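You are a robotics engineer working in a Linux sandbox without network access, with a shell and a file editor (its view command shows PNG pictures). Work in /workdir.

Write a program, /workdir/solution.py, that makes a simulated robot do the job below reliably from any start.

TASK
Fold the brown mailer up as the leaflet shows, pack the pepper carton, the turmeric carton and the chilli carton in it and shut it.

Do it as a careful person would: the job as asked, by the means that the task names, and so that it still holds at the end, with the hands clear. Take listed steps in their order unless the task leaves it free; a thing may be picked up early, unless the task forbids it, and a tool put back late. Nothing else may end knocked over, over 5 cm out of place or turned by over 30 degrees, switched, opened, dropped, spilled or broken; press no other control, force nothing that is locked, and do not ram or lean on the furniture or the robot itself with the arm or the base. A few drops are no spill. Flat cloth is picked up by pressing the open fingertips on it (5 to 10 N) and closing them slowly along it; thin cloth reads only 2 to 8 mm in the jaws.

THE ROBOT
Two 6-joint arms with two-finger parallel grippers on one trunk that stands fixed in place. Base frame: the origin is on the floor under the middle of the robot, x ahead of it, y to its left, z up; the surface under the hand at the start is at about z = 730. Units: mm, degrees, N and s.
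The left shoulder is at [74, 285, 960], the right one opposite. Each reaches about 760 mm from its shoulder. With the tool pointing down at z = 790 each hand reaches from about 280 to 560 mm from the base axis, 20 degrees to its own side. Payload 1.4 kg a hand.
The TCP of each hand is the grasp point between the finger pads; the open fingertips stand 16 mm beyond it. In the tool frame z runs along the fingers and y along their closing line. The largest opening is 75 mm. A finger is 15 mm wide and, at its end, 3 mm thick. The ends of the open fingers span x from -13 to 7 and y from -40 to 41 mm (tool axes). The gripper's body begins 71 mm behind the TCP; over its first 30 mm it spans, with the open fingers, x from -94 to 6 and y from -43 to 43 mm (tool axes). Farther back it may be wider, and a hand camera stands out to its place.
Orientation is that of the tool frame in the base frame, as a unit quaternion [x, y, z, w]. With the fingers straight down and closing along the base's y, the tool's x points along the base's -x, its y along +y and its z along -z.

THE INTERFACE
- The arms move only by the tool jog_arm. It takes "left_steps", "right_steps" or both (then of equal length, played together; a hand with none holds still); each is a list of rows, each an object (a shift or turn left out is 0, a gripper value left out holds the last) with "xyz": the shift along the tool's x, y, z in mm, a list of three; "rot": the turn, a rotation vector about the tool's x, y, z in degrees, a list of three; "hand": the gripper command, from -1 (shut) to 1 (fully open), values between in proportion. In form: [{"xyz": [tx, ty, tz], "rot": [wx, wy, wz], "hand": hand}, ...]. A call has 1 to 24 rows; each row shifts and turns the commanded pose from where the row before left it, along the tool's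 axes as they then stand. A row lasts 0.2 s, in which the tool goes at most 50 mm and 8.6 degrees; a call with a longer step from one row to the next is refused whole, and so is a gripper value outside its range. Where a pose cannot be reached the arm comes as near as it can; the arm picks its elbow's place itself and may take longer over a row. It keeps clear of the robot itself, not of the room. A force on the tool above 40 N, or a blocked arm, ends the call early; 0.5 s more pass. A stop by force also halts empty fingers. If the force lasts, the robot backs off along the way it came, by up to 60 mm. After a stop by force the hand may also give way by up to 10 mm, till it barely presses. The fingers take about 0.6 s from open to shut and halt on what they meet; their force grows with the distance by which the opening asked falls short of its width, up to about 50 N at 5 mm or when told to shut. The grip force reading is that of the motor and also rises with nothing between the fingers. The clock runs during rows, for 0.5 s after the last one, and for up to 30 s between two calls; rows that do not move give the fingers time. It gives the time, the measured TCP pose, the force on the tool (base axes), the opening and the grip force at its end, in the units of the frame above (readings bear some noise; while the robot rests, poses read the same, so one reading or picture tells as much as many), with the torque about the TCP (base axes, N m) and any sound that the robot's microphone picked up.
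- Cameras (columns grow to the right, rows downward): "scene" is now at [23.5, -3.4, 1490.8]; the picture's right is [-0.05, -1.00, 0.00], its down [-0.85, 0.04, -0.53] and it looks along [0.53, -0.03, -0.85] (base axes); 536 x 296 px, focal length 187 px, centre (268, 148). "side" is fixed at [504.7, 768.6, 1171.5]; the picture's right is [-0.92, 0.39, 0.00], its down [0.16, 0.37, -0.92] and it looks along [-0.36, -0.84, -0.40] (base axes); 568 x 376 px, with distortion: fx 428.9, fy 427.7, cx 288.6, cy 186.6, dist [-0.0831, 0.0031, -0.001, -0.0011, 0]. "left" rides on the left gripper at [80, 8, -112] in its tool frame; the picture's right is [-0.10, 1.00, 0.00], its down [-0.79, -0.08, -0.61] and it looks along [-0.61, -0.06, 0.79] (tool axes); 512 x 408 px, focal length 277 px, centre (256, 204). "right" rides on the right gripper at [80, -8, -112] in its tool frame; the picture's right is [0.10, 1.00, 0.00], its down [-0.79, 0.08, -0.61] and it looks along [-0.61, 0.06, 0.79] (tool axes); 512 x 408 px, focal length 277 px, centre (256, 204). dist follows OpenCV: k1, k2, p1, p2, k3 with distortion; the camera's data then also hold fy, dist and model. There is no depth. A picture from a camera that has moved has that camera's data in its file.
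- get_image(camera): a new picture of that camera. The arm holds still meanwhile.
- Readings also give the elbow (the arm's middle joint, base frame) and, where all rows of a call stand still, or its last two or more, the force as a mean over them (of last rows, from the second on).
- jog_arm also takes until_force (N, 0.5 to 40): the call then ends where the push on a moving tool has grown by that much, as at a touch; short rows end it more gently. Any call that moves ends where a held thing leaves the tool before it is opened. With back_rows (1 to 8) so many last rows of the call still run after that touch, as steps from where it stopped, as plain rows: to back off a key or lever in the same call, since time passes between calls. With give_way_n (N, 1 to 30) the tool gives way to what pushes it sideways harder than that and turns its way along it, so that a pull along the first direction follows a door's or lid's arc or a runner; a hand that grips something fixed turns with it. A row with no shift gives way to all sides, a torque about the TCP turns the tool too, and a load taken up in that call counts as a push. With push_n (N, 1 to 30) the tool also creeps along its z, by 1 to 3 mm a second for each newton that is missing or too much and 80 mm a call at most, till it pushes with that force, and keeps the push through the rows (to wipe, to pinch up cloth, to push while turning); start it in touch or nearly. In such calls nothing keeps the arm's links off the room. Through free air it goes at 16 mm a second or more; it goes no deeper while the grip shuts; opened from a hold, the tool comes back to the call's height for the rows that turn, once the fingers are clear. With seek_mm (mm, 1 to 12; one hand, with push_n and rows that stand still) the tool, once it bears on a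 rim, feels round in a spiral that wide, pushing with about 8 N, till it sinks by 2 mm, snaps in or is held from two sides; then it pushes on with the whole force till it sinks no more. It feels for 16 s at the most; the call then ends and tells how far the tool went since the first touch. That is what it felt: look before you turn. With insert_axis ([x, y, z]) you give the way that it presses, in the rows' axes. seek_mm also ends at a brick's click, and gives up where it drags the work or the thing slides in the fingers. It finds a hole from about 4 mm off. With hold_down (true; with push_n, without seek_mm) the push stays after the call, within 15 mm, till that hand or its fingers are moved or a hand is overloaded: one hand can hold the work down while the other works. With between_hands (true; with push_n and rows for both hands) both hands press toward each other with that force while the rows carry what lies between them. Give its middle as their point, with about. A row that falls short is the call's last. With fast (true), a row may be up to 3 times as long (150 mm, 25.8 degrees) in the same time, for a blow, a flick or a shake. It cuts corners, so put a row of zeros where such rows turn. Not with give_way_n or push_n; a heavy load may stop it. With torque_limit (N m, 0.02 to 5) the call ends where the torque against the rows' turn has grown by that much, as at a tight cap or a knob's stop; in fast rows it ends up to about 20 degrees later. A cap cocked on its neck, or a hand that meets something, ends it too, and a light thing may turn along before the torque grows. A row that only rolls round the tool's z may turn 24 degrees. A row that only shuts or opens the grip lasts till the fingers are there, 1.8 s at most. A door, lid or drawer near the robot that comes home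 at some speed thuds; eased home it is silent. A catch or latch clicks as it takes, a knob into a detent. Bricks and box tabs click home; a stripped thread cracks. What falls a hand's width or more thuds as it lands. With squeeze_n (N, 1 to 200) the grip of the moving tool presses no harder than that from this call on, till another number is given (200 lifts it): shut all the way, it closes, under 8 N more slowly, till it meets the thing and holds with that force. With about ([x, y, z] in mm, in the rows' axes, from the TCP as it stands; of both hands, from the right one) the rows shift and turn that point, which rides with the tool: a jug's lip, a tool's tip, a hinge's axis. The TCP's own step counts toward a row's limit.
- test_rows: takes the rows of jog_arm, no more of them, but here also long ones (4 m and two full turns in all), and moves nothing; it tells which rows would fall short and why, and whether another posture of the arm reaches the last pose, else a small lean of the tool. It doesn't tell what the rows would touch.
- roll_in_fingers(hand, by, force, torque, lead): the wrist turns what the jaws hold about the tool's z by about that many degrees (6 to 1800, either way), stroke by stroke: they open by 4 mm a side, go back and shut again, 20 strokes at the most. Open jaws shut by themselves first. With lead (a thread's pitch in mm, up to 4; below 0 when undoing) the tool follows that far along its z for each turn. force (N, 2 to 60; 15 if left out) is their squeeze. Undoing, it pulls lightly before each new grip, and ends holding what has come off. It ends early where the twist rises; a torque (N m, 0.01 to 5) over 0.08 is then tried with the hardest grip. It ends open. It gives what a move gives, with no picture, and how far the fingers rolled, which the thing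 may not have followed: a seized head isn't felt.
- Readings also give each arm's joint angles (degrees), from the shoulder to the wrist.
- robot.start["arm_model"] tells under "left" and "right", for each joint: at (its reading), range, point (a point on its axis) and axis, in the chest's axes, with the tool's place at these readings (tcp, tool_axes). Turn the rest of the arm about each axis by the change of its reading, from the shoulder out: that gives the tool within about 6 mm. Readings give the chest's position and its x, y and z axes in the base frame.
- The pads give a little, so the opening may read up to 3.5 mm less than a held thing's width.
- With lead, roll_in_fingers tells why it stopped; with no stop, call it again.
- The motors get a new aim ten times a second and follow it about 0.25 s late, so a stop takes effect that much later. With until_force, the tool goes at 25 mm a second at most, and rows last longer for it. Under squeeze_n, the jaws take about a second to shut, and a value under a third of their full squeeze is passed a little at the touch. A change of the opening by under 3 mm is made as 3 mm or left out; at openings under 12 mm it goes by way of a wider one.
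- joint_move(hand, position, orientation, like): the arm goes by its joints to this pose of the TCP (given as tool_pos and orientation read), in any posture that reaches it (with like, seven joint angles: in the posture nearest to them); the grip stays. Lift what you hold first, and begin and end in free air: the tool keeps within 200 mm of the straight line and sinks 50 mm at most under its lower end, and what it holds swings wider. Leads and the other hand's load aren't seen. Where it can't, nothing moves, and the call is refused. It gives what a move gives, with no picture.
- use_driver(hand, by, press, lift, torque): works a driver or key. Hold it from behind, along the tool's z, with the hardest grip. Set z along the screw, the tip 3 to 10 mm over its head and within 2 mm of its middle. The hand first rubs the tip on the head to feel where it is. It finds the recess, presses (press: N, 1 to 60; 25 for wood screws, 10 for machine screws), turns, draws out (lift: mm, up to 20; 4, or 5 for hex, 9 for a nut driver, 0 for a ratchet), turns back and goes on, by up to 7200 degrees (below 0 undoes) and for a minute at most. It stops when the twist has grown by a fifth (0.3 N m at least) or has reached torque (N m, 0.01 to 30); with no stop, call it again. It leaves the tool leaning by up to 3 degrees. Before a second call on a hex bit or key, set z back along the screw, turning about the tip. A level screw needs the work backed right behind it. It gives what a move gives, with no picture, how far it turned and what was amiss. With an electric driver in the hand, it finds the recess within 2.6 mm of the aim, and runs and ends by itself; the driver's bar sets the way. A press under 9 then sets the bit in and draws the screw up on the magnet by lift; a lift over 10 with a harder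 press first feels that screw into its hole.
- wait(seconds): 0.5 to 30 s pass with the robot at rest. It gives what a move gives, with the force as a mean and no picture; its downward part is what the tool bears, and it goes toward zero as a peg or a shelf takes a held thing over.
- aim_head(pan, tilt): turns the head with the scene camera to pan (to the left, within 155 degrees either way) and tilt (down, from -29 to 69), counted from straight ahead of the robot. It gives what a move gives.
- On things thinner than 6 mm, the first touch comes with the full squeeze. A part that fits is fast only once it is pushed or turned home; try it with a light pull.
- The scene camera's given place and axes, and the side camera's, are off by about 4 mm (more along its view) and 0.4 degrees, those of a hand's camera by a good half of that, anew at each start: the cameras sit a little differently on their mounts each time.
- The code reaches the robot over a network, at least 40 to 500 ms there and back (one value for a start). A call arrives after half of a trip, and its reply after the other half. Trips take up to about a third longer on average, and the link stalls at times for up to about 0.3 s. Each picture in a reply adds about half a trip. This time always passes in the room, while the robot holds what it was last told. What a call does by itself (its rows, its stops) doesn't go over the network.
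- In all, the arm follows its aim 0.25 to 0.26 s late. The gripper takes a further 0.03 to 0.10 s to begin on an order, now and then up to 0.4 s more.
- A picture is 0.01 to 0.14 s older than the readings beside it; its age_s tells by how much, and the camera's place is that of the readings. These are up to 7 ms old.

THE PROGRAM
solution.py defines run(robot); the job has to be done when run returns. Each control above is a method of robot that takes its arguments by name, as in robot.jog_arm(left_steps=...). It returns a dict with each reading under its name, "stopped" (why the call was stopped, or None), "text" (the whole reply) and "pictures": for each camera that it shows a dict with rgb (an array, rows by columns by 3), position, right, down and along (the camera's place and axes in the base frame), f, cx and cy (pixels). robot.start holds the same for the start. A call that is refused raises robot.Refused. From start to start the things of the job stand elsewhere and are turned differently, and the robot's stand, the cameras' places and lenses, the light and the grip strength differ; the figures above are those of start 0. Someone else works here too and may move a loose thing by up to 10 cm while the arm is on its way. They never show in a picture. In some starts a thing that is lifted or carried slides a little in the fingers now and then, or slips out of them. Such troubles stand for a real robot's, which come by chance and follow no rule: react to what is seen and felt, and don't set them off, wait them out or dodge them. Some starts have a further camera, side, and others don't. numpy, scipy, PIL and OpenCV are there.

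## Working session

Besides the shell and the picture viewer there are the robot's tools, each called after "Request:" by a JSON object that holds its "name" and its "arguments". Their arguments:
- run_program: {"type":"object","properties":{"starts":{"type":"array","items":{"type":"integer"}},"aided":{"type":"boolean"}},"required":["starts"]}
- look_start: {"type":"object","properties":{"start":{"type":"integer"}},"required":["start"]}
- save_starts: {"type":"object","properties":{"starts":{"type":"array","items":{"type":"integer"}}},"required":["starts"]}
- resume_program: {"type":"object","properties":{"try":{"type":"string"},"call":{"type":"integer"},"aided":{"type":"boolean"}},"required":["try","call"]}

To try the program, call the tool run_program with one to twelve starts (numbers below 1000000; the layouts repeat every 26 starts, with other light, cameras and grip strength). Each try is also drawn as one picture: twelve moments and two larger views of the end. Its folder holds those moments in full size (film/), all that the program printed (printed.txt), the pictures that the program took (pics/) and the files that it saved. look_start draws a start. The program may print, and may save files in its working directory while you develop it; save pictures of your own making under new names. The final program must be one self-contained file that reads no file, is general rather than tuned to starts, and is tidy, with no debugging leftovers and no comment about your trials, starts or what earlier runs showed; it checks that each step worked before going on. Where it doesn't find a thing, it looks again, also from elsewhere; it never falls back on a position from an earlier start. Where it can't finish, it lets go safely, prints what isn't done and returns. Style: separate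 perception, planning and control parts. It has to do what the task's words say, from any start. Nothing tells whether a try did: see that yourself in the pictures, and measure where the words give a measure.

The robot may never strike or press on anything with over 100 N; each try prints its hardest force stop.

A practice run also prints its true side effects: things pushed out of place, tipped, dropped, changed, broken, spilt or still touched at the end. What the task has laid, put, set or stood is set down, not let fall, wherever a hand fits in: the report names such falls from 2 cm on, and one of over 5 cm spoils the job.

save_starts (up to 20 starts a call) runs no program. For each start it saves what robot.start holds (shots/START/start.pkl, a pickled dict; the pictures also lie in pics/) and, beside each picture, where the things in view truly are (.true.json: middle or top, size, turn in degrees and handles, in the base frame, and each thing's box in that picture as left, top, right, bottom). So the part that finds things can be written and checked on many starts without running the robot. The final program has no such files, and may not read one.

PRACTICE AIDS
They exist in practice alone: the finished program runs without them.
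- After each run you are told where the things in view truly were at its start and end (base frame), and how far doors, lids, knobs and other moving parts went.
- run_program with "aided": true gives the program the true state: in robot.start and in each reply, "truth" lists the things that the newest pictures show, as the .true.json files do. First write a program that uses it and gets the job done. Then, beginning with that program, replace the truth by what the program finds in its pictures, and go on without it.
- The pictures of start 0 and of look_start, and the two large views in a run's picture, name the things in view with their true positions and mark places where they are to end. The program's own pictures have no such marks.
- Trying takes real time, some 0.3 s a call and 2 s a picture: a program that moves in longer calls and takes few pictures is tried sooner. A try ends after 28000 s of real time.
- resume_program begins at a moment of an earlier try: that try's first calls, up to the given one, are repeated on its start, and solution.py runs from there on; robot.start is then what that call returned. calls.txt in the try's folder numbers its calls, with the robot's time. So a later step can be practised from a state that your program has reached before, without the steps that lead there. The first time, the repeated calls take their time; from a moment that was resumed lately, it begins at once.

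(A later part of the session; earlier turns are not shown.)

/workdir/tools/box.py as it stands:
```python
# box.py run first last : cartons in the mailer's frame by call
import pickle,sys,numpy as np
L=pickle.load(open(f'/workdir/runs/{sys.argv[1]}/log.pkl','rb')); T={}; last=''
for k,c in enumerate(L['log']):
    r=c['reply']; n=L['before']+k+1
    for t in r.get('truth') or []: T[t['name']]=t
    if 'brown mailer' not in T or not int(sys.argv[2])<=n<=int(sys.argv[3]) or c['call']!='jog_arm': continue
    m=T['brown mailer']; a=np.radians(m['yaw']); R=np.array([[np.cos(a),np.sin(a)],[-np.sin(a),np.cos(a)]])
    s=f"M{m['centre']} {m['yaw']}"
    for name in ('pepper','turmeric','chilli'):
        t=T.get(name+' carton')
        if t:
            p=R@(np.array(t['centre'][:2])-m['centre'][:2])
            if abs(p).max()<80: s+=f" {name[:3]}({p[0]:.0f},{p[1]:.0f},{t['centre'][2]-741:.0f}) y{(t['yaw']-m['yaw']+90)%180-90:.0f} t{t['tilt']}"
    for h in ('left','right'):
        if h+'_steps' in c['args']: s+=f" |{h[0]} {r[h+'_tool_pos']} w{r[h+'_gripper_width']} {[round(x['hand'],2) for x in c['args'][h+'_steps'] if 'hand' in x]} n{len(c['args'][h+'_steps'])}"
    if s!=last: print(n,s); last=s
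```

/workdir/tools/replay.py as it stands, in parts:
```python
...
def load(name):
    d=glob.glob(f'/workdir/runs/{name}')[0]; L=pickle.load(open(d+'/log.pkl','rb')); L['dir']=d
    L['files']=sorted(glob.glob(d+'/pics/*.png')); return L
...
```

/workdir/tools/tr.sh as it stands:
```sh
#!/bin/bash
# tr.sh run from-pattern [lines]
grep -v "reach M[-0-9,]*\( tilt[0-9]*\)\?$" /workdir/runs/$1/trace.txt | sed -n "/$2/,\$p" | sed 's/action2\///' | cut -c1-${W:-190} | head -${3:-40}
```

```bash
cd /workdir && for s in 1 3 5 7 10 20 15; do echo "=== $s"; W=170 tools/tr.sh 044_start$s "rolling" 70 | sed -n '1,/packing/p' | grep -E "latch_wall|roll_side M|withdraw|stand_back M" | sed 's/roll_side\///; s/ |l.*|r/ |r/' | head -26; done
```

```text
=== 1
#139 309s stand_back M383,5,-90 back=90 lid=-17 |r [58 52 79] F[-0  2  7] w1
#141 316s stand_back M383,5,-90 back=83 wingR=12 |r [143  64 108] F[-0 -3  0] w40
#147 332s roll_side M384,6,-90 outerR=22 topR=11 innerR=10 |r [167  -5  41] F[ 1  2 -3] w0 |l [ 57 -48  35] F[ 1  2 11] w1
#148 336s roll_side M384,6,-90 outerR=90 topR=95 innerR=15 |r [76 -5 37] F[ 2 -2  2] w50
#149 339s roll_side M384,6,-90 topR=92 innerR=73 |r [53 -4 27] F[1 2 4] w12
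#150 342s withdraw/shift M385,7,-90 front=83 topR=89 back=85 innerR=76 |l [ 86 -46  75] F[-0  0 -1] w40
#152 345s latch_wall M388,15,-91 fearR=95 topR=83 innerR=85 bearR=96 |r [73 -4 25] F[ 6 -3 20] w14
#153 347s latch_wall M389,16,-92 front=81 fearR=90 topR=85 innerR=96 bearR=90 |r [76 -4 25] F[ 4 -2 18] w11
#154 348s latch_wall M390,17,-93 topR=88 innerR=93 |r [76 -4 25] F[ 4 -2 20] w13 HEARD click
#155 350s latch_wall M390,6,-95 front=87 topR=85 back=88 |r [84 -5 24] F[-2  1 -2] w27
#156 352s withdraw/shift M390,6,-95 |r [ 83 -29  67] F[-1  2 -1] w30
#169 377s roll_side M385,6,-90 innerL=10 topL=11 outerL=21 |r [ 52 -50  35] F[ 3 -2 10] w1 |l [168  -8  43] F[ 1  3 -2] w0
#170 381s roll_side M385,6,-90 topL=99 outerL=90 |l [79 -6 38] F[ 2 -2  2] w50
#171 384s roll_side M385,6,-90 innerL=69 topL=95 bearL=90 |l [53 -4 30] F[ 3 -2  2] w12
#172 386s withdraw/shift M385,5,-90 |r [ 80 -49  76] F[-1  2 -2] w40
#174 390s latch_wall M394,-12,-87 innerL=104 topL=76 |l [68 -1 26] F[ 1 -0 14] w8
#175 392s latch_wall M394,-12,-87 innerL=94 topL=86 |l [68 -1 26] F[ 3 -0 18] w10
#176 393s latch_wall M394,-12,-87 innerL=84 topL=97 |l [69 -2 26] F[ 2  0 20] w12 HEARD click
#177 395s latch_wall M394,3,-84 |l [85 -7 26] F[-1  1 -2] w27
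#178 397s withdraw/shift M394,3,-84 |l [ 83 -29  70] F[-2  2 -1] w30
=== 3
#155 321s stand_back M387,5,-90 back=92 lid=-20 |r [58 52 81] F[2 1 4] w1
#157 328s stand_back M387,5,-90 back=86 lid=-5 wingR=13 |r [142  64 108] F[ 1  3 -1] w40
#163 342s roll_side M387,6,-90 outerR=24 topR=10 innerR=10 |r [166  -6  42] F[ 3  3 -2] w0 |l [ 57 -48  35] F[2 1 8] w1
#164 346s roll_side M387,6,-90 outerR=90 topR=98 |r [77 -6 37] F[ 2 -3  2] w50
#165 349s roll_side M387,6,-90 topR=92 innerR=72 |r [53 -3 29] F[2 0 6] w12
#166 351s withdraw/shift M387,6,-90 front=83 innerR=74 |l [ 86 -46  78] F[-1  1 -2] w40
#168 354s latch_wall M392,17,-92 front=81 topR=82 innerR=99 |r [74 -2 26] F[ 0 -0 19] w8
#169 355s latch_wall M392,17,-92 topR=88 innerR=92 |r [75 -3 26] F[ 3  0 19] w11 HEARD click
#170 357s latch_wall M392,14,-92 front=88 back=88 topR=86 |r [84 -6 25] F[-3  2 -3] w27
#171 359s withdraw/shift M392,14,-92 |r [ 82 -30  69] F[ 0  2 -2] w30
#184 383s roll_side M389,4,-90 innerL=10 topL=11 outerL=22 |r [ 53 -50  35] F[ 1  2 10] w1 |l [168  -7  44] F[ 2  2 -2] w0
#185 386s roll_side M389,4,-90 innerL=12 topL=101 outerL=89 |l [78 -7 39] F[ 2 -4  2] w50
#186 389s roll_side M389,4,-90 innerL=69 topL=95 |l [52 -5 30] F[0 0 6] w12
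#187 392s withdraw/shift M390,4,-90 innerL=72 topL=93 |r [ 82 -49  76] F[-1  3 -2] w40
#189 395s latch_wall M392,-1,-90 innerL=95 topL=86 outerL=90 |l [78 -6 26] F[ 2 -0 16] w9
#190 396s latch_wall M394,-2,-89 innerL=87 topL=93 |l [78 -6 26] F[ 4 -2 18] w11 HEARD click
#191 398s latch_wall M398,3,-85 |l [86 -7 26] F[-2  2 -2] w27
#192 399s withdraw/shift M398,3,-85 |l [ 83 -30  70] F[-1  1 -2] w30
=== 5
#153 294s stand_back M396,45,-90 back=92 lid=-18 |r [59 51 79] F[2 2 3] w1
#155 300s stand_back M396,45,-90 back=84 wingR=12 |r [146  63 109] F[-2 -3  0] w40
#161 314s roll_side M397,45,-90 outerR=24 topR=10 innerR=10 |r [168  -7  43] F[ 1  3 -3] w0 |l [ 55 -48  35] F[2 2 6] w1
#162 318s roll_side M397,45,-90 outerR=90 topR=96 innerR=12 |r [78 -7 37] F[ 2 -3  3] w50
#163 321s roll_side M397,45,-90 fearR=93 topR=94 innerR=70 bearR=91 |r [54 -6 29] F[ 5 -2  5] w12
#164 323s withdraw/shift M397,45,-90 innerR=71 |l [ 84 -48  76] F[-1  0 -3] w40
#166 326s latch_wall M406,59,-92 front=82 fearR=90 topR=76 innerR=105 |r [74 -2 26] F[ 2 -1 17] w8
#167 327s latch_wall M406,59,-92 topR=87 innerR=94 |r [74 -3 26] F[ 3 -2 16] w10
#168 328s latch_wall M407,60,-93 topR=94 innerR=86 |r [73 -3 25] F[ 3 -2 18] w12 HEARD click
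#169 330s latch_wall M405,53,-93 back=88 front=88 topR=92 bearR=89 |r [85 -6 25] F[ 1 -1  1] w28
#170 332s withdraw/shift M405,53,-93 |r [ 84 -30  69] F[-1  1 -2] w30
#183 354s roll_side M397,45,-90 innerL=10 topL=11 outerL=20 |r [ 56 -49  35] F[ 1  2 12] w1 |l [167  -7  42] F[ 2  2 -2] w0
#184 358s roll_side M397,45,-90 topL=98 outerL=90 |l [76 -6 39] F[ 1 -3  1] w50
#185 361s roll_side M397,45,-90 innerL=65 |l [50 -4 29] F[1 0 4] w12
#186 363s withdraw/shift M397,45,-90 |r [ 84 -48  77] F[-2  2 -2] w40
#188 366s latch_wall M402,36,-88 innerL=73 topL=91 bearL=95 fearL=96 |l [67 -3 27] F[ 6 -6 20] w14
#189 367s latch_wall M412,29,-85 innerL=107 topL=73 bearL=90 fearL=90 |l [66  2 27] F[-0  1 18] w9
#190 368s latch_wall M412,29,-85 innerL=95 topL=86 |l [66  1 26] F[ 1 -1 22] w12
#191 370s latch_wall M405,42,-85 innerL=93 |l [84 -7 26] F[-1  2 -1] w27
#192 372s withdraw/shift M405,42,-85 |l [ 82 -29  70] F[-0  2 -1] w30
=== 7
#147 336s stand_back M371,-22,-90 back=92 lid=-19 |r [59 51 79] F[-1 -1  2] w1
#149 343s stand_back M370,-21,-90 back=85 lid=-4 wingR=12 |r [143  64 111] F[-2 -4  1] w40
#155 358s roll_side M372,-20,-89 outerR=24 innerR=10 topR=11 |r [167  -6  44] F[ 2  3 -2] w0 |l [ 57 -46  35] F[ 4 -2  6] w1
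#156 362s roll_side M372,-20,-89 outerR=90 topR=95 |r [77 -7 39] F[ 1 -1  3] w50
#157 365s roll_side M372,-20,-89 innerR=70 |r [54 -3 29] F[ 0 -2  6] w12
#158 367s withdraw/shift M372,-20,-89 front=84 topR=93 |l [ 87 -45  77] F[-2  3 -1] w40
#160 371s latch_wall M382,-5,-92 front=80 innerR=108 topR=72 |r [69  0 28] F[ 1 -1 18] w8
#161 372s latch_wall M382,-5,-92 innerR=97 topR=84 |r [70 -0 27] F[ 3 -2 20] w10
#162 374s latch_wall M382,-5,-92 innerR=93 topR=88 |r [72 -0 27] F[ 1 -0 21] w12 HEARD click
#163 376s latch_wall M379,-14,-91 front=88 back=88 topR=85 |r [84 -6 26] F[-2  2 -1] w27
#164 378s withdraw/shift M379,-14,-91 |r [ 82 -29  70] F[-2  3 -2] w30
#177 404s roll_side M373,-21,-90 topL=10 innerL=10 outerL=21 |r [ 53 -51  37] F[2 2 9] w1 |l [167  -7  43] F[ 1  3 -2] w0
#178 407s roll_side M373,-21,-90 topL=100 outerL=90 |l [77 -6 38] F[ 1 -3  2] w50
#179 410s roll_side M373,-21,-90 topL=97 innerL=67 |l [50 -4 30] F[ 1 -1  5] w12
#180 412s withdraw/shift M373,-21,-90 |r [ 81 -51  76] F[-1  0 -1] w41
#182 416s latch_wall M381,-32,-87 topL=89 innerL=76 fearL=96 bearL=95 |l [67 -1 28] F[ 5 -4 21] w14
#183 418s latch_wall M387,-38,-85 topL=72 innerL=108 fearL=90 bearL=90 |l [67  2 28] F[-1 -1 19] w9
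#184 419s latch_wall M387,-38,-85 topL=84 innerL=96 |l [67  1 27] F[ 1 -0 21] w11
#185 421s latch_wall M381,-24,-86 innerL=93 |l [84 -7 26] F[ 2 -1 -1] w27
#186 423s withdraw/shift M381,-24,-86 |l [ 83 -29  69] F[-2  2 -1] w30
=== 10
#153 297s stand_back M373,-22,-91 back=92 lid=-19 |r [59 52 78] F[3 4 8] w1
#155 303s stand_back M373,-22,-91 back=85 wingR=12 lid=-5 |r [144  64 109] F[-2 -4  1] w40
#161 317s roll_side M375,-20,-90 outerR=23 topR=11 innerR=10 |r [168  -5  42] F[ 2  2 -1] w0 |l [ 53 -47  37] F[ 3 -2  9] w2
#162 320s roll_side M375,-20,-90 outerR=90 topR=99 innerR=13 |r [79 -6 36] F[ 2 -3  2] w50
#163 324s roll_side M375,-20,-90 innerR=66 |r [53 -4 27] F[1 0 4] w13
#164 325s withdraw/shift M375,-20,-90 front=85 topR=97 |l [ 82 -47  79] F[-1  2 -2] w40
#166 329s latch_wall M383,-5,-92 fearR=95 front=82 topR=85 innerR=82 bearR=96 |r [67 -1 25] F[ 5 -5 23] w14
#167 330s latch_wall M386,-5,-93 fearR=90 front=81 topR=70 innerR=110 bearR=90 |r [72  2 26] F[ 0 -1 19] w10
#168 332s latch_wall M387,-5,-94 topR=84 innerR=96 |r [73  1 26] F[ 2 -1 23] w13
#169 334s latch_wall M387,-17,-97 topR=81 innerR=98 |r [85 -7 24] F[-1  2 -1] w27
#170 335s withdraw/shift M387,-17,-97 |r [ 85 -29  70] F[-0  2 -1] w30
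#183 359s roll_side M374,-23,-90 outerL=25 topL=10 innerL=10 |r [ 51 -49  34] F[ 2 -2  4] w2 |l [165  -7  44] F[ 1  3 -2] w0
#184 362s roll_side M374,-23,-90 outerL=90 topL=97 innerL=11 |l [78 -5 39] F[ 2 -2  2] w50
#185 366s roll_side M374,-23,-90 topL=94 innerL=70 |l [53 -4 29] F[ 5 -3  5] w12
#186 367s withdraw/shift M375,-24,-90 topL=91 innerL=74 |r [ 80 -47  75] F[-2  2 -1] w40
#188 371s latch_wall M384,-41,-88 topL=76 innerL=104 |l [68 -0 27] F[ 2 -1 18] w7
#189 372s latch_wall M384,-41,-88 topL=86 innerL=95 |l [68 -1 27] F[ 2 -1 21] w10
#190 373s latch_wall M383,-41,-87 topL=97 innerL=84 |l [69 -2 27] F[ 3 -1 20] w12 HEARD click
#191 375s latch_wall M379,-30,-87 back=88 topL=95 |l [84 -7 25] F[-3  2 -1] w27
#192 377s withdraw/shift M379,-30,-87 |l [ 82 -30  69] F[-0  2 -1] w30
=== 20
#136 317s stand_back M393,40,-90 back=92 lid=-19 |r [57 51 80] F[-0  5  7] w1
#138 324s stand_back M392,39,-90 back=85 wingR=12 |r [144  64 109] F[-1 -4  0] w40
#144 340s roll_side M393,41,-90 outerR=23 topR=11 innerR=10 |r [166  -7  41] F[1 1 0] w0 |l [ 58 -48  35] F[-0  1  8] w1
#145 344s roll_side M393,41,-89 outerR=90 topR=99 innerR=12 |r [75 -6 36] F[ 1 -2  2] w50
#146 347s roll_side M393,41,-89 topR=96 innerR=66 |r [53 -4 27] F[1 1 7] w13
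#147 349s withdraw/shift M393,41,-89 innerR=68 |l [ 87 -45  76] F[-0  0 -1] w40
#149 353s latch_wall M400,60,-92 front=83 fearR=95 topR=88 bearR=96 innerR=78 |r [63 -3 25] F[ 2 -1 18] w14
#150 355s latch_wall M405,67,-94 front=81 fearR=90 topR=71 bearR=90 innerR=109 |r [62 -0 25] F[ 0 -0 20] w9
#151 357s latch_wall M405,67,-94 topR=83 innerR=97 |r [64 -1 24] F[ 1  0 20] w12
#152 359s latch_wall M400,49,-94 topR=81 |r [83 -6 24] F[-3  1 -1] w26
#153 360s withdraw/shift M400,49,-94 |r [ 81 -30  68] F[-2  4 -0] w30
#166 388s roll_side M395,42,-90 innerL=11 topL=12 outerL=18 |r [ 54 -50  34] F[ 5 -2  8] w1 |l [168  -5  43] F[ 2  3 -2] w0
#167 391s roll_side M395,42,-90 topL=102 outerL=90 |l [77 -6 38] F[ 1 -1  1] w50
#168 395s roll_side M395,42,-90 innerL=60 fearL=89 bearL=89 |l [49 -3 30] F[-1  0  4] w12
#169 397s withdraw/shift M395,42,-90 |r [ 83 -48  75] F[-2  3 -1] w40
#171 401s latch_wall M405,32,-87 innerL=81 topL=86 fearL=96 bearL=95 |l [66 -1 28] F[ 4 -4 21] w13
#172 402s latch_wall M405,32,-87 |l [67 -0 28] F[ 5 -4 21] w15
#173 404s latch_wall M408,31,-85 innerL=96 fearL=90 bearL=90 |l [70  0 27] F[ 1  0 22] w12
#174 406s latch_wall M404,41,-85 innerL=93 |l [84 -5 26] F[-2  3 -2] w26
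#175 408s withdraw/shift M404,42,-85 |l [ 81 -28  68] F[-0  3 -1] w30
=== 15
#148 319s stand_back M372,-22,-91 back=92 lid=-19 |r [59 49 76] F[1 4 2] w1
#150 325s stand_back M372,-21,-91 back=85 wingR=13 |r [144  62 108] F[-2 -3  0] w40
#156 340s roll_side M371,-21,-90 outerR=24 topR=11 innerR=10 |r [167  -8  42] F[ 2  2 -3] w0 |l [ 55 -49  34] F[4 0 8] w1
#157 344s roll_side M371,-21,-90 outerR=90 topR=101 |r [78 -8 35] F[ 2 -0  2] w50
#158 347s roll_side M371,-21,-90 innerR=61 |r [53 -6 26] F[ 2 -0  6] w14
#159 349s withdraw/shift M371,-21,-90 front=85 |l [ 86 -47  75] F[-1  1 -1] w40
#161 352s latch_wall M376,-7,-92 fearR=95 topR=93 innerR=70 bearR=95 |r [68 -6 24] F[ 5 -2 20] w15
#162 354s latch_wall M376,-7,-92 |r [71 -5 25] F[ 4 -4 23] w18
#163 355s latch_wall M376,-7,-92 topR=91 innerR=74 |r [72 -5 25] F[ 4 -5 25] w20
#164 357s latch_wall M373,-28,-92 fearR=89 front=80 outerR=88 topR=76 bearR=89 |r [83 -6 23] F[-2  2 -2] w27
#165 358s withdraw/shift M343,-33,-93 tilt15 topR=67 innerR=69 |r [ 81 -31  67] F[-3  2 -2] w30
#178 383s roll_side M372,-29,-90 topL=11 outerL=22 innerL=10 |r [ 40 -47  34] F[ 4 -2  8] w1 |l [167  -7  44] F[ 2  4 -2] w0
#179 386s roll_side M372,-29,-90 topL=102 outerL=90 |l [78 -7 37] F[ 2 -1  2] w50
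#180 390s roll_side M372,-29,-90 innerL=61 |l [52 -4 28] F[ 3 -2  2] w13
#181 392s withdraw/shift M372,-29,-90 front=86 |r [ 70 -48  75] F[-1 -1 -2] w40
#183 395s latch_wall M377,-41,-89 bearL=96 topL=94 innerL=69 front=84 fearL=93 |l [68 -5 26] F[ 6 -3 20] w15
#184 397s latch_wall M377,-41,-89 |l [70 -5 27] F[ 5 -3 22] w18
#185 398s latch_wall M377,-41,-89 |l [72 -5 28] F[ 3 -3 24] w20
#186 400s latch_wall M369,-18,-91 bearL=89 topL=74 outerL=88 innerL=76 front=79 topR=45 fearL=89 innerR=42 |l [84 -6 25] F[-2  1 -2] w27
#187 401s withdraw/shift M352,-10,-88 tilt13 topL=65 innerL=67 |l [ 81 -30  69] F[-2  2 -1] w30
#200 429s roll_side M369,-21,-90 bearL=132 topL=44 outerL=75 innerL=72 fearL=90 |l [49 -7 49] F[ 3 -1  6] w50
#201 431s roll_side M371,-24,-90 bearL=95 topL=-11 innerL=125 |l [70 -6 38] F[ 2 -0  4] w50
#202 433s withdraw/shift M359,3,-87 tilt13 bearL=91 topL=-25 outerL=73 innerL=129 front=92 |l [ 83 -22  78] F[-0  6 -6] w50
#203 435s withdraw/shift M352,-16,-89 tilt14 topL=-32 outerL=61 innerL=145 front=87 |r [ 72 -44  78] F[-1 -0 -2] w45
```

```bash
cd /workdir && for s in 1 20 10; do echo "=== $s"; W=200 tools/tr.sh 044_start$s "shutting" 42 | sed 's/shut_lid\///' ; done
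```

```text
=== 1
#239 516s == shutting the lid
#241 527s take_lid M394,9,-83 |l [60 48 80] F[ 0 -1  1] w1
#242 529s tilt_lid M385,6,-90 back=90 lid=3 |l [60 44 81] F[-0 -0 -0] w1
#246 533s look41 rr 0.82 1.2s dM[ 2.5 -1.8  0.2] innerL=84:+8 topL=95:-9 lid=3:+1 tuck=0:+6
#248 540s fold_wing M383,6,-90 wingR=90 |r [80 15 92] F[1 2 0] w56
#249 544s fold_wing M387,6,-90 wingR=172 |r [58 14 83] F[-1 -2  5] w4
#250 546s release_lid M388,7,-91 |l [131  23 104] F[-1 -2  2] w56
#254 554s look42 ll 0.87 0.8s dM[ 1.2 -2.   0.5] topL=95:-9 wingR=172:-0 tuck=0:+6
#256 561s fold_wing M389,7,-91 wingL=87 |l [80 12 92] F[ 1  3 -1] w57
#257 564s fold_wing M393,7,-92 wingL=172 |l [59 15 83] F[ 0 -3  5] w4
#258 567s release_lid M392,7,-92 wingL=94 |l [130  23 105] F[-2 -3  1] w56
#259 569s tilt_lid M393,6,-93 tilt1 lid=26 |r [58 32 81] F[1 0 5] w4
#263 575s look43 ll 0.82 2.9s dM[ 3.  -1.2 -0.3] topL=95:-9 wingL=94:+16 lid=26:+61 wingR=172:-218~6 tuck=0:+87
#264 581s reach M395,-17,-92 tilt33 topL=95
#265 582s shut_lid M394,-17,-95 tilt40 topR=87 |l [73 -1 79] F[5 0 5] w44
#265 582s TROUBLE stopped in row 4 (left hand): the force on the tool passed its limit at 48 N (the readings are from after the stop); the commanded pose is now the measured one
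#266 584s withdraw/shift M389,-12,-93 tilt36 lid=71 |l [ 72 -22 118] F[ 1 -1 -2] w44
#267 586s withdraw/shift M409,-14,-96 lid=38 wingR=104 |r [121  35  83] F[-2 -0 -3] w45
#268 588s clear_hands/shift M409,-14,-96 |r [147  23 198] F[-1  0 -2] w45
#269 590s clear_hands/shift M409,-14,-96 |l [ 97 -18 199] F[-1  1 -1] w44
#272 593s look44 rl 0.79 2.4s dM[ 1.4 -0.9  0.2] front?=90:+1 topL=95:-9 wingL=93:+16 lid=38:+51 wingR=104:-143 tuck=1:+84
#275 599s look45 rl 0.78 0.2s dM[ 1.7 -0.6 -0.2] topL=95:-9 wingL=93:+15 lid=38:+50 wingR=104:-145 tuck=1:+85
=== 20
#255 578s == shutting the lid
#257 590s take_lid M406,47,-85 |l [60 58 78] F[1 4 0] w1
#258 591s tilt_lid M398,42,-90 back=91 lid=2 |l [60 49 79] F[-0  0 -2] w1
#259 593s go_to_view/reach M398,42,-90 front=82
#262 596s look41 rr 0.80 0.8s dM[-1.2  0.5 -0.8] lid=2:+4 topR=81:+4
#264 604s fold_wing M398,42,-90 wingR=95 |r [78 17 94] F[ 2 -2  0] w57
#265 607s fold_wing M401,43,-90 wingR=172 |r [56 16 83] F[-1  1  4] w4
#266 610s release_lid M403,43,-91 |l [130  26 105] F[-2 -3  1] w56
#270 618s look42 ll 0.80 0.6s dM[-0.3  2.6 -0.2] innerR=98:-5 wingR=172:+0
#272 625s fold_wing M404,43,-92 wingL=88 |l [79 13 93] F[ 2  2 -1] w57
#273 628s fold_wing M408,43,-92 wingL=172 lid=4 |l [57 15 83] F[ 1 -4  6] w4
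#274 631s release_lid M407,43,-92 wingL=94 |l [128  23 105] F[-2 -3  1] w56
#275 633s tilt_lid M406,42,-92 tilt1 lid=27 |r [57 35 82] F[-0  0  4] w4
#279 639s look43 ll 0.82 1.5s dM[ 1.5  0.9 -1.4] wingL=94:+0 lid=28:+0 innerR=98:-5
#281 647s shut_lid M404,41,-91 tuck=119 |l [ 14 -15 106] F[ 2 -5  2] w44
#282 648s shut_lid M406,41,-92 tuck=111 |l [ 12 -24 105] F[-2  3  1] w36
#283 651s release_lid M405,39,-93 topR=83 innerR=96 wingR=103 |r [129   4  90] F[-2  1 -2] w56
#285 660s shut_lid M418,44,-75 lid=35 tuck=100 |r [ 82 -38 115] F[-1  3 -1] w0
#287 666s shut_lid M420,45,-74 lid=68 tuck=98 |l [  8 -35  56] F[0 1 2] w36
#288 669s shut_lid M414,48,-74 lid=79 wingR=106 tuck=95 |l [ 11 -53  62] F[ 2 -2 20] w50
#289 671s withdraw/shift M403,61,-75 lid=43 wingR=103 tuck=62 |l [ 62  -2 156] F[-1  1 -2] w50
#293 675s look44 rl 0.84 2.0s dM[ 0.8  1.8 -0.3] lid=43:-1 tuck=62:-0
=== 10
#254 488s == shutting the lid
#256 498s take_lid M374,-26,-84 |l [60 49 81] F[ 0 -1  1] w1
#257 500s tilt_lid M370,-26,-90 tilt1 lid=4 |l [57 43 82] F[ 0  1 -0] w1
#261 503s look41 rr 0.83 0.8s dM[-4.5  2.7  0.9] tuck=0:+6 lid=4:-0 topL=95:-8 innerL=84:+9
#263 510s fold_wing M370,-26,-91 wingR=88 |r [80 16 92] F[ 2  2 -2] w57
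#264 513s fold_wing M371,-26,-91 wingR=172 |r [59 16 82] F[-3 -2  3] w4
#265 515s release_lid M372,-26,-92 back=90 |l [129  27 105] F[-2 -1 -1] w56
#269 521s look42 ll 0.88 0.6s dM[-6.   2.4  1.1] innerR=98:-5 wingR=172:-1 tuck=0:+6 topL=95:-8
#271 528s fold_wing M373,-26,-92 wingL=90 |l [78 14 95] F[ 2  0 -2] w57
#272 531s fold_wing M376,-27,-92 wingL=172 |l [57 16 84] F[-0 -0  6] w4
#273 534s release_lid M375,-26,-92 wingL=92 |l [128  24 104] F[-1  0 -2] w56
#274 535s tilt_lid M378,-23,-93 tilt1 lid=27 |r [59 31 79] F[-0  1  2] w3
#275 539s go_to_view/reach M378,-23,-93 tilt1 back=91
#278 541s look43 ll 0.85 1.0s dM[-4.6  2.5  0.4] innerR=98:-5 tuck=0:+4 lid=27:-0 wingL=92:-1 topL=95:-8
#280 547s shut_lid M379,-24,-93 tuck=106 |l [ 14 -19 109] F[ 0 -1  2] w44
#281 548s shut_lid M381,-24,-93 |l [ 12 -24 108] F[-2  3  2] w36
#282 551s release_lid M382,-25,-95 wingR=103 |r [131   2  89] F[-1 -1 -2] w56
#284 558s shut_lid M393,-17,-75 tuck=97 lid=34 |r [ 86 -38 115] F[0 1 0] w0
#286 563s shut_lid M393,-17,-75 tuck=88 lid=69 |l [  6 -37  57] F[ 0 -1  3] w36
#287 566s shut_lid M390,-13,-77 tuck=49 lid=86 |l [ 11 -57  57] F[ 2 -2  5] w50
#288 568s withdraw/shift M380,3,-79 lid=46 |l [ 59  -4 158] F[-2  2  0] w50
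#292 572s look44 rl 0.54 REJECTED 4.0s
#292 572s look45 rl 0.89 FAR 5.5s dM[-3.8  3.1  0.1] tuck=49:-2 lid=46:-1 topL=95:-8 innerL=84:+9
```

```bash
cd /workdir && cat > /tmp/l1.py <<'E'
import pickle,sys,glob,numpy as np
for run in sorted(glob.glob('/workdir/runs/04[2-4]_start*')):
    try: L=pickle.load(open(run+'/log.pkl','rb'))
    except: continue
    T={}; last={}
    for k,c in enumerate(L['log']):
        r=c['reply']
        for t in r.get('truth') or []: T[t['name']]=t
        for s in ('left','right'):
            try: o,t,i=[T[f'brown mailer {s} {n}' if f'brown mailer {s} {n}' in T else [x for x in T if x.endswith(f'{s} {n}')][0]]['now'] for n in ('outer wall','wall top','inner wall')]
            except Exception as e: continue
            if o+t+i>262 and last.get(s)!=(o,t,i) and (s not in last or max(abs(np.subtract(last[s],(o,t,i))))>0.6 or r.get('heard')):
                a=np.radians([o,o+t,o+t+i]); u=85.5+np.cos(a)@[52.5,5,51.5]; z=np.sin(a)@[52.5,5,51.5]
                print(run[-12:],L['before']+k+1,s[0],o,t,i,f'u{u:.1f} z{z:.2f} w{r.get(s+"_gripper_width")}',r.get('heard') or ''); last[s]=(o,t,i)
E
python3 /tmp/l1.py | cut -c1-100 | grep -v "04[23]_" | head -90
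```

```text
s/044_start1 153 r 90.5 84.8 95.7 u81.0 z1.42 w11.1 
s/044_start1 154 r 90.5 87.6 93.0 u81.0 z1.17 w13.3 click
s/044_start1 155 r 89.5 85.0 94.2 u79.8 z1.49 w27.4 
s/044_start1 174 l 90.5 76.0 104.3 u80.9 z2.17 w7.7 
s/044_start1 175 l 90.5 86.3 94.3 u81.0 z1.29 w9.7 
s/044_start1 176 l 90.5 97.0 83.6 u81.1 z0.35 w12.2 click
s/044_start1 176 r 89.5 85.0 94.1 u79.7 z1.49 w40.5 click
s/044_start1 177 l 89.5 95.4 83.7 u79.7 z0.59 w27.0 
s/044_start1 265 r 89.9 86.9 92.3 u79.8 z1.29 w3.7 
/044_start10 167 r 90.5 70.4 109.8 u80.9 z2.64 w10.0 
/044_start10 168 r 90.5 84.4 96.2 u81.1 z1.45 w12.6 
/044_start10 169 r 89.9 80.8 98.4 u79.8 z1.81 w26.6 
/044_start10 188 l 90.5 75.8 104.5 u80.9 z2.19 w7.4 
/044_start10 189 l 90.5 85.9 94.7 u81.0 z1.32 w9.6 
/044_start10 190 l 90.5 97.0 83.6 u81.1 z0.35 w11.8 click
/044_start10 190 r 89.5 81.3 97.9 u79.9 z1.81 w40.3 click
/044_start10 191 l 89.5 95.2 84.0 u79.8 z0.60 w26.6 
/044_start10 243 l 89.5 95.1 84.0 u79.7 z0.61 w75.1 crack
/044_start10 243 r 89.5 81.3 97.8 u79.8 z1.81 w34.8 crack
/044_start10 282 r 89.5 82.0 97.1 u79.8 z1.75 w56.2 
/044_start20 150 r 90.5 70.9 109.4 u81.0 z2.60 w9.1 
/044_start20 151 r 90.5 83.2 97.4 u81.1 z1.56 w11.7 
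/044_start20 152 r 89.7 81.1 98.1 u79.9 z1.81 w26.5 
/044_start20 173 l 90.5 84.2 96.3 u81.0 z1.47 w12.0 
/044_start20 174 l 89.4 86.0 93.2 u79.8 z1.41 w26.5 
/044_start20 283 r 89.5 83.4 95.7 u79.7 z1.63 w55.9 
s/044_start3 168 r 90.5 81.7 98.8 u81.0 z1.68 w8.4 
s/044_start3 169 r 90.5 88.1 92.5 u81.0 z1.13 w10.6 click
s/044_start3 170 r 89.5 86.3 92.9 u79.8 z1.38 w26.6 
s/044_start3 189 l 90.5 85.5 95.1 u81.0 z1.36 w9.1 
s/044_start3 190 l 90.5 93.4 87.2 u81.0 z0.67 w11.0 click
s/044_start3 191 l 89.5 92.7 86.5 u79.8 z0.82 w27.0 
s/044_start5 166 r 90.5 75.6 104.8 u81.0 z2.21 w8.1 
s/044_start5 167 r 90.5 86.8 93.7 u80.9 z1.24 w10.3 
s/044_start5 168 r 90.5 94.3 86.3 u81.0 z0.59 w12.5 click
s/044_start5 169 r 89.4 91.7 87.5 u79.8 z0.92 w27.5 
s/044_start5 189 l 90.5 73.4 106.9 u81.0 z2.39 w9.2 
s/044_start5 190 l 90.5 85.6 94.9 u81.0 z1.35 w11.6 
s/044_start5 191 l 89.5 85.9 93.3 u79.8 z1.41 w27.3 
s/044_start7 160 r 90.5 72.4 107.9 u81.0 z2.47 w7.6 
s/044_start7 161 r 90.5 83.5 97.1 u81.1 z1.53 w9.8 
s/044_start7 162 r 90.5 87.8 92.8 u81.0 z1.16 w12.4 click
s/044_start7 163 r 89.5 85.1 94.0 u79.7 z1.48 w27.4 
s/044_start7 183 l 90.5 71.8 108.5 u81.0 z2.52 w9.0 
s/044_start7 184 l 90.5 84.4 96.1 u81.0 z1.45 w11.3 
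s/044_start7 185 l 89.5 85.8 93.4 u79.8 z1.42 w26.8 
s/044_start8 179 r 90.5 54.1 125.5 u81.1 z3.89 w7.6 
s/044_start8 180 r 90.5 55.0 124.5 u80.9 z3.83 w9.3 
```

```bash
cd /workdir && python3 tools/box.py 044_start1 237 240; python3 tools/box.py 044_start7 238 241; python3 - <<'E'
import pickle
L=pickle.load(open('/workdir/runs/044_start1/log.pkl','rb'))
T={}
for c in L['log'][:239]:
    for t in c['reply'].get('truth') or []: T[t['name']]=t
for n,t in T.items():
    if 'right' not in n: print(t)
E
```

```text
237 M[394.0, 9.0, 741.0] -83.0 pep(-52,10,9) y-3 t0 tur(-5,12,9) y-1 t0 chi(47,7,9) y-1 t0 |l [329.0, 101.3, 930.0] w75.0 [] n4
240 M[394.0, 9.0, 741.0] -83.0 pep(-52,10,9) y-3 t0 tur(-5,12,9) y-1 t0 chi(47,7,9) y-1 t0 |l [421.8, 177.6, 858.9] w59.0 [0.91, 0.82, 0.73, 0.64, 0.6] n14 |r [364.6, -185.7, 885.9] w74.6 [] n14
238 M[384.0, -21.0, 741.0] -86.0 pep(-50,3,9) y0 t0 tur(-4,9,9) y0 t0 chi(48,6,9) y1 t0 |l [324.4, 79.2, 920.6] w75.0 [] n4
241 M[384.0, -21.0, 741.0] -86.0 pep(-50,3,9) y0 t0 tur(-4,9,9) y0 t0 chi(48,6,9) y1 t0 |l [431.2, 145.9, 859.2] w59.0 [0.91, 0.82, 0.73, 0.64, 0.6] n14 |r [357.1, -214.0, 886.9] w74.6 [] n14
{'name': 'brown mailer', 'centre': [394.0, 9.0, 741.0], 'size': [171.0, 92.0, 2.0], 'yaw': -83.0, 'tilt': 0, 'foot_top_z': [740.0, 742.0]}
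{'name': 'pepper carton', 'centre': [398.0, 62.0, 750.0], 'size': [40.0, 62.0, 17.0], 'yaw': -86.0, 'tilt': 0, 'foot_top_z': [742.0, 759.0]}
{'name': 'brown mailer inside', 'top': [398.0, 9.0, 742.0], 'size': [132.0, 66.0], 'yaw': -83.0}
{'name': 'turmeric carton', 'centre': [405.0, 15.0, 750.0], 'size': [40.0, 62.0, 17.0], 'yaw': -84.0, 'tilt': 0, 'foot_top_z': [742.0, 759.0]}
{'name': 'chilli carton', 'centre': [407.0, -37.0, 750.0], 'size': [40.0, 62.0, 17.0], 'yaw': -84.0, 'tilt': 0, 'foot_top_z': [742.0, 759.0]}
{'name': 'kitchen scale', 'centre': [141.0, 707.0, 769.0], 'size': [170.0, 220.0, 18.0], 'yaw': -45.0, 'tilt': 0, 'foot_top_z': [760.0, 778.0]}
{'name': 'brown mailer left lid wing', 'centre': [432.0, 110.0, 839.0], 'handles': [[431.0, 127.0, 848.0]], 'moves': 'turns', 'axis': [0.07, 0.01, 1.0], 'pivot': [434.0, 91.0, 837.0], 'now': -0.8, 'shut_open': [90.0, 0.0]}
{'name': 'brown mailer left inner wall', 'centre': [384.0, 89.0, 767.0], 'handles': [[385.0, 88.0, 749.0]], 'moves': 'turns', 'axis': [0.99, 0.12, 0.0], 'pivot': [384.0, 89.0, 793.0], 'now': 83.8, 'shut_open': [90.0, 0.0]}
{'name': 'brown mailer left back ear', 'centre': [412.0, 95.0, 765.0], 'handles': [[398.0, 93.0, 762.0]], 'moves': 'turns', 'axis': [0.01, 0.0, 1.0], 'pivot': [432.0, 97.0, 767.0], 'now': 89.4, 'shut_open': [90.0, 0.0]}
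{'name': 'brown mailer left wall top', 'centre': [384.0, 92.0, 793.0], 'moves': 'turns', 'axis': [0.99, 0.12, 0.0], 'pivot': [384.0, 94.0, 793.0], 'now': 95.4, 'shut_open': [90.0, 0.0]}
{'name': 'jar lid', 'centre': [360.0, 827.0, 869.0], 'size': [68.0, 68.0, 15.0], 'yaw': -45.0, 'tilt': 0, 'foot_top_z': [861.0, 876.0]}
{'name': 'brown mailer left outer wall', 'centre': [384.0, 94.0, 767.0], 'moves': 'turns', 'axis': [0.99, 0.12, 0.0], 'pivot': [384.0, 94.0, 741.0], 'now': 89.5, 'shut_open': [90.0, 0.0]}
{'name': 'bean jar', 'centre': [360.0, 827.0, 816.0], 'size': [80.0, 80.0, 113.0], 'yaw': -45.0, 'tilt': 0, 'foot_top_z': [760.0, 873.0]}
{'name': 'brown mailer front wall', 'centre': [348.0, 3.0, 767.0], 'moves': 'turns', 'axis': [-0.12, 0.99, 0.0], 'pivot': [348.0, 3.0, 741.0], 'now': 89.4, 'shut_open': [90.0, 0.0]}
{'name': 'brown mailer back wall', 'centre': [440.0, 14.0, 767.0], 'moves': 'turns', 'axis': [0.12, -0.99, 0.0], 'pivot': [440.0, 14.0, 741.0], 'now': 89.4, 'shut_open': [90.0, 0.0]}
{'name': 'sample parcel work board', 'centre': [449.0, 53.0, 735.0], 'size': [900.0, 360.0, 10.0], 'yaw': -45.0, 'tilt': 0, 'foot_top_z': [730.0, 740.0]}
{'name': 'brown mailer lid', 'centre': [443.0, 14.0, 838.0], 'moves': 'turns', 'axis': [0.12, -0.99, 0.0], 'pivot': [440.0, 14.0, 793.0], 'now': -3.4, 'shut_open': [90.0, 0.0]}
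{'name': 'brown mailer left front ear', 'centre': [358.0, 88.0, 765.0], 'handles': [[372.0, 90.0, 762.0]], 'moves': 'turns', 'axis': [0.01, 0.0, -1.0], 'pivot': [338.0, 86.0, 767.0], 'now': 89.4, 'shut_open': [90.0, 0.0]}
{'name': 'brown mailer tuck flap', 'centre': [448.0, 15.0, 905.0], 'handles': [[449.0, 15.0, 920.0]], 'moves': 'turns', 'axis': [0.12, -0.99, 0.0], 'pivot': [447.0, 15.0, 882.0], 'now': 0.0, 'shut_open': [90.0, 0.0]}
```

```bash
cd /workdir && for s in 1 7; do echo "=== $s"; W=150 tools/tr.sh 044_start$s "packing" 70 | sed -n '1,/shutting/p' | grep -E "==|lower|pack M|withdraw|carton" | cut -c1-210; done; ls runs/044_start1/*.pkl; python3 tools/box.py 044_start1 181 239 | cut -c1-170 | grep -v "w75"
```

```text
=== 1
#181 399s == packing the pepper carton
#184 409s cartons pepper ~1 at[256. 247.] d[-7.  -1.8  0. ]
#186 414s take_carton/pull_carton M394,3,-84 |l [ 255 -110   12] F[ 0 -0  2] w0
#187 417s take_carton/pull_carton M394,3,-84 |l [237   7  10] F[-0 -1  0] w0
#188 418s take_carton/pull_carton M394,3,-84 |l [239   0  71] F[-1 -2 -2] w60
#189 418s cartons pepper ~1 at[355. 201.] d[-2.9 -3.2 -0.5]
#192 424s cartons pepper ~1 at[355. 201.] d[-3.1 -2.2  0.2]
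#194 428s pack/take_carton M394,3,-84 |l [203 -22   9] F[ 1 -1  4] w38
#195 430s pack M394,3,-84 |l [204 -21  78] F[-1  1 -2] w37
#199 439s pack/lower_carton M394,3,-84 |l [42  1 13] F[ 1 -1  1] w37
#200 440s pack M395,7,-84 |l [47  2 14] F[ 3 -1  1] w37
#201 443s pack M395,6,-84 |l [47  2 14] F[ 3 -1  1] w43
#202 445s withdraw/shift M395,6,-84 |l [ 38 -36  68] F[-1  1 -2] w43
#206 450s cartons pepper ~1 at[397.  53.] d[2.8 3.  1.5] BOX[-46.5   6.9   0.  750. ] chilli ~2 at[ 677. -146.] d[ 1.4 -1.9 -1.2]
#206 450s == packing the turmeric carton
#209 457s cartons turmeric ~1 at[ 570. -248.] d[-0.4 -3.2  1. ]
#211 462s pack/take_carton M395,6,-84 |r [278 144   6] F[ 0 -1  1] w38
#212 464s pack M395,6,-84 |r [278 142  74] F[-0  0 -2] w38
#216 473s pack/lower_carton M395,6,-84 |r [ 6  4 11] F[ 1 -0  1] w38
#217 475s pack M395,6,-84 |r [-3  4  9] F[ 2 -2  1] w38
#218 478s pack M395,9,-84 |r [-0  3  8] F[-2  2 -1] w43
#219 480s withdraw/shift M395,9,-84 |r [ -2 -33  67] F[-3  3 -1] w43
#222 482s cartons pepper ~1 at[397.  59.] d[2.1 4.4 2. ] BOX[-49.5   7.2  -2.  750. ] turmeric ~1 at[405.   7.] d[ 1.8 -3.2 -1. ] BOX[  3.    9.7   1.
#222 482s == packing the chilli carton
#225 490s cartons chilli ~1 at[ 677. -146.] d[ 1.2 -4.3  1. ]
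#227 495s pack/take_carton M395,9,-84 |r [190 264   8] F[ 0 -1  1] w38
#228 497s pack M395,9,-84 |r [192 262  76] F[ 0  0 -3] w38
#232 506s pack/lower_carton M395,9,-84 |r [48  3 14] F[ 0 -0  2] w38
#233 507s pack M395,9,-84 |r [48  4 11] F[-0  1  1] w38
#234 510s pack M394,9,-83 |r [46  5 11] F[-0 -0  1] w44
#235 512s withdraw/shift M394,9,-83 |r [ 37 -39  65] F[-2  3 -2] w44
#239 516s cartons pepper ~1 at[398.  62.] d[3.  6.6 7.2] BOX[-52.1  10.4  -3.  750. ] turmeric ~1 at[405.  15.] d[ 3.1 -5.9 -1.5] BOX[ -4.6  11.6  -1.
#239 516s == shutting the lid
=== 7
#189 425s == packing the pepper carton
#192 436s cartons pepper ~1 at[304. 300.] d[ 3.5 -2.2 -0.2]
#194 441s pack/take_carton M381,-24,-86 |l [326 -55   9] F[ 1 -2  4] w37
#195 442s pack M381,-24,-86 |l [327 -54  79] F[-0  1 -2] w37
#199 451s pack/lower_carton M381,-24,-86 tilt1 |l [43  2 16] F[ 1 -0  1] w37
#200 452s pack M383,-23,-87 |l [48  3 15] F[ 4 -1  1] w37
#201 460s pack M383,-23,-86 |l [49  3 15] F[ 2 -2  0] w43
#202 461s withdraw/shift M384,-23,-86 |l [ 36 -29  72] F[ 1 -0 -2] w43
#206 467s cartons pepper ~1 at[383.  27.] d[5.7 1.  1. ] BOX[-49.9   2.5   1.  750. ] chilli ~2 at[ 667. -181.] d[ 2.2 -6.9 -2.5]
#206 467s == packing the turmeric carton
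#209 474s cartons turmeric ~1 at[ 538. -317.] d[-0.6 -9.1 -1.2]
#211 479s pack/take_carton M384,-23,-86 |r [311 132   9] F[-0 -0  2] w36
#212 480s pack M384,-23,-86 |r [310 131  78] F[ 0  1 -2] w36
#216 490s pack/lower_carton M384,-23,-86 |r [ 6  3 13] F[ 0 -1  1] w36
#217 492s pack M384,-23,-86 |r [-3  4 12] F[ 2 -2  1] w36
#218 495s pack M384,-23,-86 |r [-1  3 10] F[-0  0 -0] w44
#219 497s withdraw/shift M384,-23,-86 |r [ -3 -33  69] F[-3 -0 -1] w44
#223 500s cartons pepper ~1 at[383.  27.] d[6.1 2.2 1.5] BOX[-49.9   2.5   2.  750. ] turmeric ~1 at[393. -22.] d[ 5.4 -6.6  0.5] BOX[ -0.4   9.    0.
#223 500s == packing the chilli carton
#226 509s cartons chilli ~1 at[ 667. -181.] d[ 4.6 -5.6 -0.2]
#228 514s pack/take_carton M384,-23,-86 |r [183 271   6] F[-0  6 -0] w38
#229 516s pack M384,-23,-86 |r [182 272  79] F[-0  5 -1] w38
#233 524s pack/lower_carton M384,-23,-86 |r [46  3 17] F[ 1 -0  1] w38
#234 525s pack M384,-23,-86 |r [45  3 13] F[-1 -1 -1] w38
#235 528s pack M384,-21,-86 |r [45  4 12] F[-1  1 -1] w44
#236 530s withdraw/shift M384,-21,-86 |r [ 34 -33  71] F[-1  2 -1] w44
#240 534s cartons pepper ~1 at[384.  29.] d[5.7 3.  2.8] BOX[-49.9   3.5   0.  750. ] turmeric ~1 at[393. -16.] d[ 5.  -9.3  0.5] BOX[ -4.4   9.3   0.
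#240 534s == shutting the lid
runs/044_start1/cp_000.pkl
runs/044_start1/cp_011.pkl
runs/044_start1/cp_070.pkl
runs/044_start1/cp_089.pkl
runs/044_start1/cp_099.pkl
runs/044_start1/cp_117.pkl
runs/044_start1/cp_136.pkl
runs/044_start1/cp_159.pkl
runs/044_start1/cp_181.pkl
runs/044_start1/cp_206.pkl
runs/044_start1/cp_222.pkl
runs/044_start1/cp_239.pkl
runs/044_start1/log.pkl
185 M[394.0, 3.0, 741.0] -84.0 |l [251.9, 244.9, 800.8] w0.0 [0.07, -0.47, -1.0] n3
186 M[394.0, 3.0, 741.0] -84.0 |l [254.8, 243.3, 767.4] w0.0 [] n6
187 M[394.0, 3.0, 741.0] -84.0 |l [369.9, 239.6, 766.1] w0.0 [] n10
188 M[394.0, 3.0, 741.0] -84.0 |l [370.2, 240.0, 826.4] w60.4 [-0.47, 0.07, 0.6] n5
191 M[394.0, 3.0, 741.0] -84.0 |l [346.1, 209.9, 810.7] w66.3 [0.68, 0.76] n8
193 M[394.0, 3.0, 741.0] -84.0 |l [346.0, 209.6, 792.6] w66.3 [] n1
194 M[394.0, 3.0, 741.0] -84.0 |l [346.5, 209.3, 766.5] w37.6 [-0.2] n6
195 M[394.0, 3.0, 741.0] -84.0 |l [347.0, 211.2, 836.8] w37.4 [] n4
196 M[394.0, 3.0, 741.0] -84.0 pep(-44,7,84) y0 t7 |l [380.4, 34.3, 843.7] w37.4 [] n14
198 M[394.0, 3.0, 741.0] -84.0 pep(-44,7,83) y0 t7 |l [379.9, 34.1, 842.8] w37.4 [] n1
199 M[394.0, 3.0, 741.0] -84.0 pep(-43,6,13) y0 t7 |l [379.2, 32.1, 772.1] w37.4 [] n9
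200 M[395.0, 7.0, 741.0] -84.0 pep(-45,7,13) y0 t12 |l [379.6, 36.3, 771.2] w37.4 [] n2
201 M[395.0, 6.0, 741.0] -84.0 pep(-47,7,9) y0 t0 |l [379.6, 35.9, 771.5] w43.4 [-0.09, -0.01, 0.07, 0.15] n9
202 M[395.0, 6.0, 741.0] -84.0 pep(-47,7,9) y0 t0 |l [341.7, 23.0, 825.5] w43.4 [] n4
208 M[395.0, 6.0, 741.0] -84.0 pep(-47,7,9) y0 t0 |r [567.5, -262.8, 806.0] w64.9 [0.9, 0.81, 0.76] n10
210 M[395.0, 6.0, 741.0] -84.0 pep(-47,7,9) y0 t0 |r [567.6, -260.8, 786.4] w64.9 [] n1
211 M[395.0, 6.0, 741.0] -84.0 pep(-47,7,9) y0 t0 |r [568.2, -258.8, 760.6] w38.2 [-0.2] n6
212 M[395.0, 6.0, 741.0] -84.0 pep(-47,7,9) y0 t0 |r [566.1, -259.4, 827.8] w38.1 [] n4
213 M[395.0, 6.0, 741.0] -84.0 pep(-47,7,9) y0 t0 tur(7,9,83) y1 t0 |r [391.4, 10.2, 845.7] w38.1 [] n19
215 M[395.0, 6.0, 741.0] -84.0 pep(-47,7,9) y0 t0 tur(7,8,81) y1 t1 |r [390.9, 10.4, 844.1] w38.1 [] n1
216 M[395.0, 6.0, 741.0] -84.0 pep(-47,7,9) y0 t0 tur(7,10,12) y1 t0 |r [391.1, 12.0, 774.8] w38.1 [] n9
217 M[395.0, 6.0, 741.0] -84.0 pep(-47,7,9) y0 t0 tur(-2,10,11) y1 t0 |r [390.4, 20.9, 773.4] w38.1 [] n3
218 M[395.0, 9.0, 741.0] -84.0 pep(-50,7,9) y-2 t0 tur(2,10,9) y1 t0 |r [389.7, 18.5, 772.2] w43.2 [-0.09, -0.01, 0.07, 0.15] n9
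219 M[395.0, 9.0, 741.0] -84.0 pep(-50,7,9) y-2 t0 tur(3,10,9) y1 t0 |r [354.1, 15.2, 831.2] w43.2 [] n4
224 M[395.0, 9.0, 741.0] -84.0 pep(-50,7,9) y-2 t0 tur(3,10,9) y1 t0 |r [670.1, -144.3, 810.8] w64.9 [0.91, 0.83, 0.76] n16
226 M[395.0, 9.0, 741.0] -84.0 pep(-50,7,9) y-2 t0 tur(3,10,9) y1 t0 |r [668.4, -148.4, 791.1] w64.9 [] n1
227 M[395.0, 9.0, 741.0] -84.0 pep(-50,7,9) y-2 t0 tur(3,10,9) y1 t0 |r [669.2, -146.3, 765.6] w38.2 [-0.2] n6
228 M[395.0, 9.0, 741.0] -84.0 pep(-50,7,9) y-2 t0 tur(3,10,9) y1 t0 |r [668.1, -149.3, 833.2] w38.2 [] n4
229 M[395.0, 9.0, 741.0] -84.0 pep(-50,7,9) y-2 t0 tur(3,10,9) y1 t0 chi(47,5,87) y1 t11 |r [393.8, -25.3, 848.0] w38.2 [] n17
231 M[395.0, 9.0, 741.0] -84.0 pep(-50,7,9) y-2 t0 tur(3,10,9) y1 t0 chi(48,5,86) y1 t11 |r [393.1, -26.2, 847.3] w38.2 [] n1
232 M[395.0, 9.0, 741.0] -84.0 pep(-50,7,9) y-2 t0 tur(3,10,9) y1 t0 chi(48,5,17) y1 t11 |r [393.3, -25.2, 777.2] w38.2 [] n9
233 M[395.0, 9.0, 741.0] -84.0 pep(-50,7,9) y-2 t0 tur(2,10,9) y1 t0 chi(49,7,13) y1 t10 |r [394.6, -25.6, 773.8] w38.2 [] n2
234 M[394.0, 9.0, 741.0] -83.0 pep(-52,10,9) y-3 t0 tur(-5,12,9) y-1 t0 chi(47,7,9) y-1 t0 |r [395.3, -23.3, 773.8] w43.5 [-0.09, -0.01, 0.07, 0.15] n9
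235 M[394.0, 9.0, 741.0] -83.0 pep(-52,10,9) y-3 t0 tur(-5,12,9) y-1 t0 chi(47,7,9) y-1 t0 |r [350.4, -19.8, 828.6] w43.5 [] n4
236 M[394.0, 9.0, 741.0] -83.0 pep(-52,10,9) y-3 t0 tur(-5,12,9) y-1 t0 chi(47,7,9) y-1 t0 |r [335.6, -82.6, 928.2] w74.6 [0.32, 0.49, 0.66, 0.83, 1.0] n5
```

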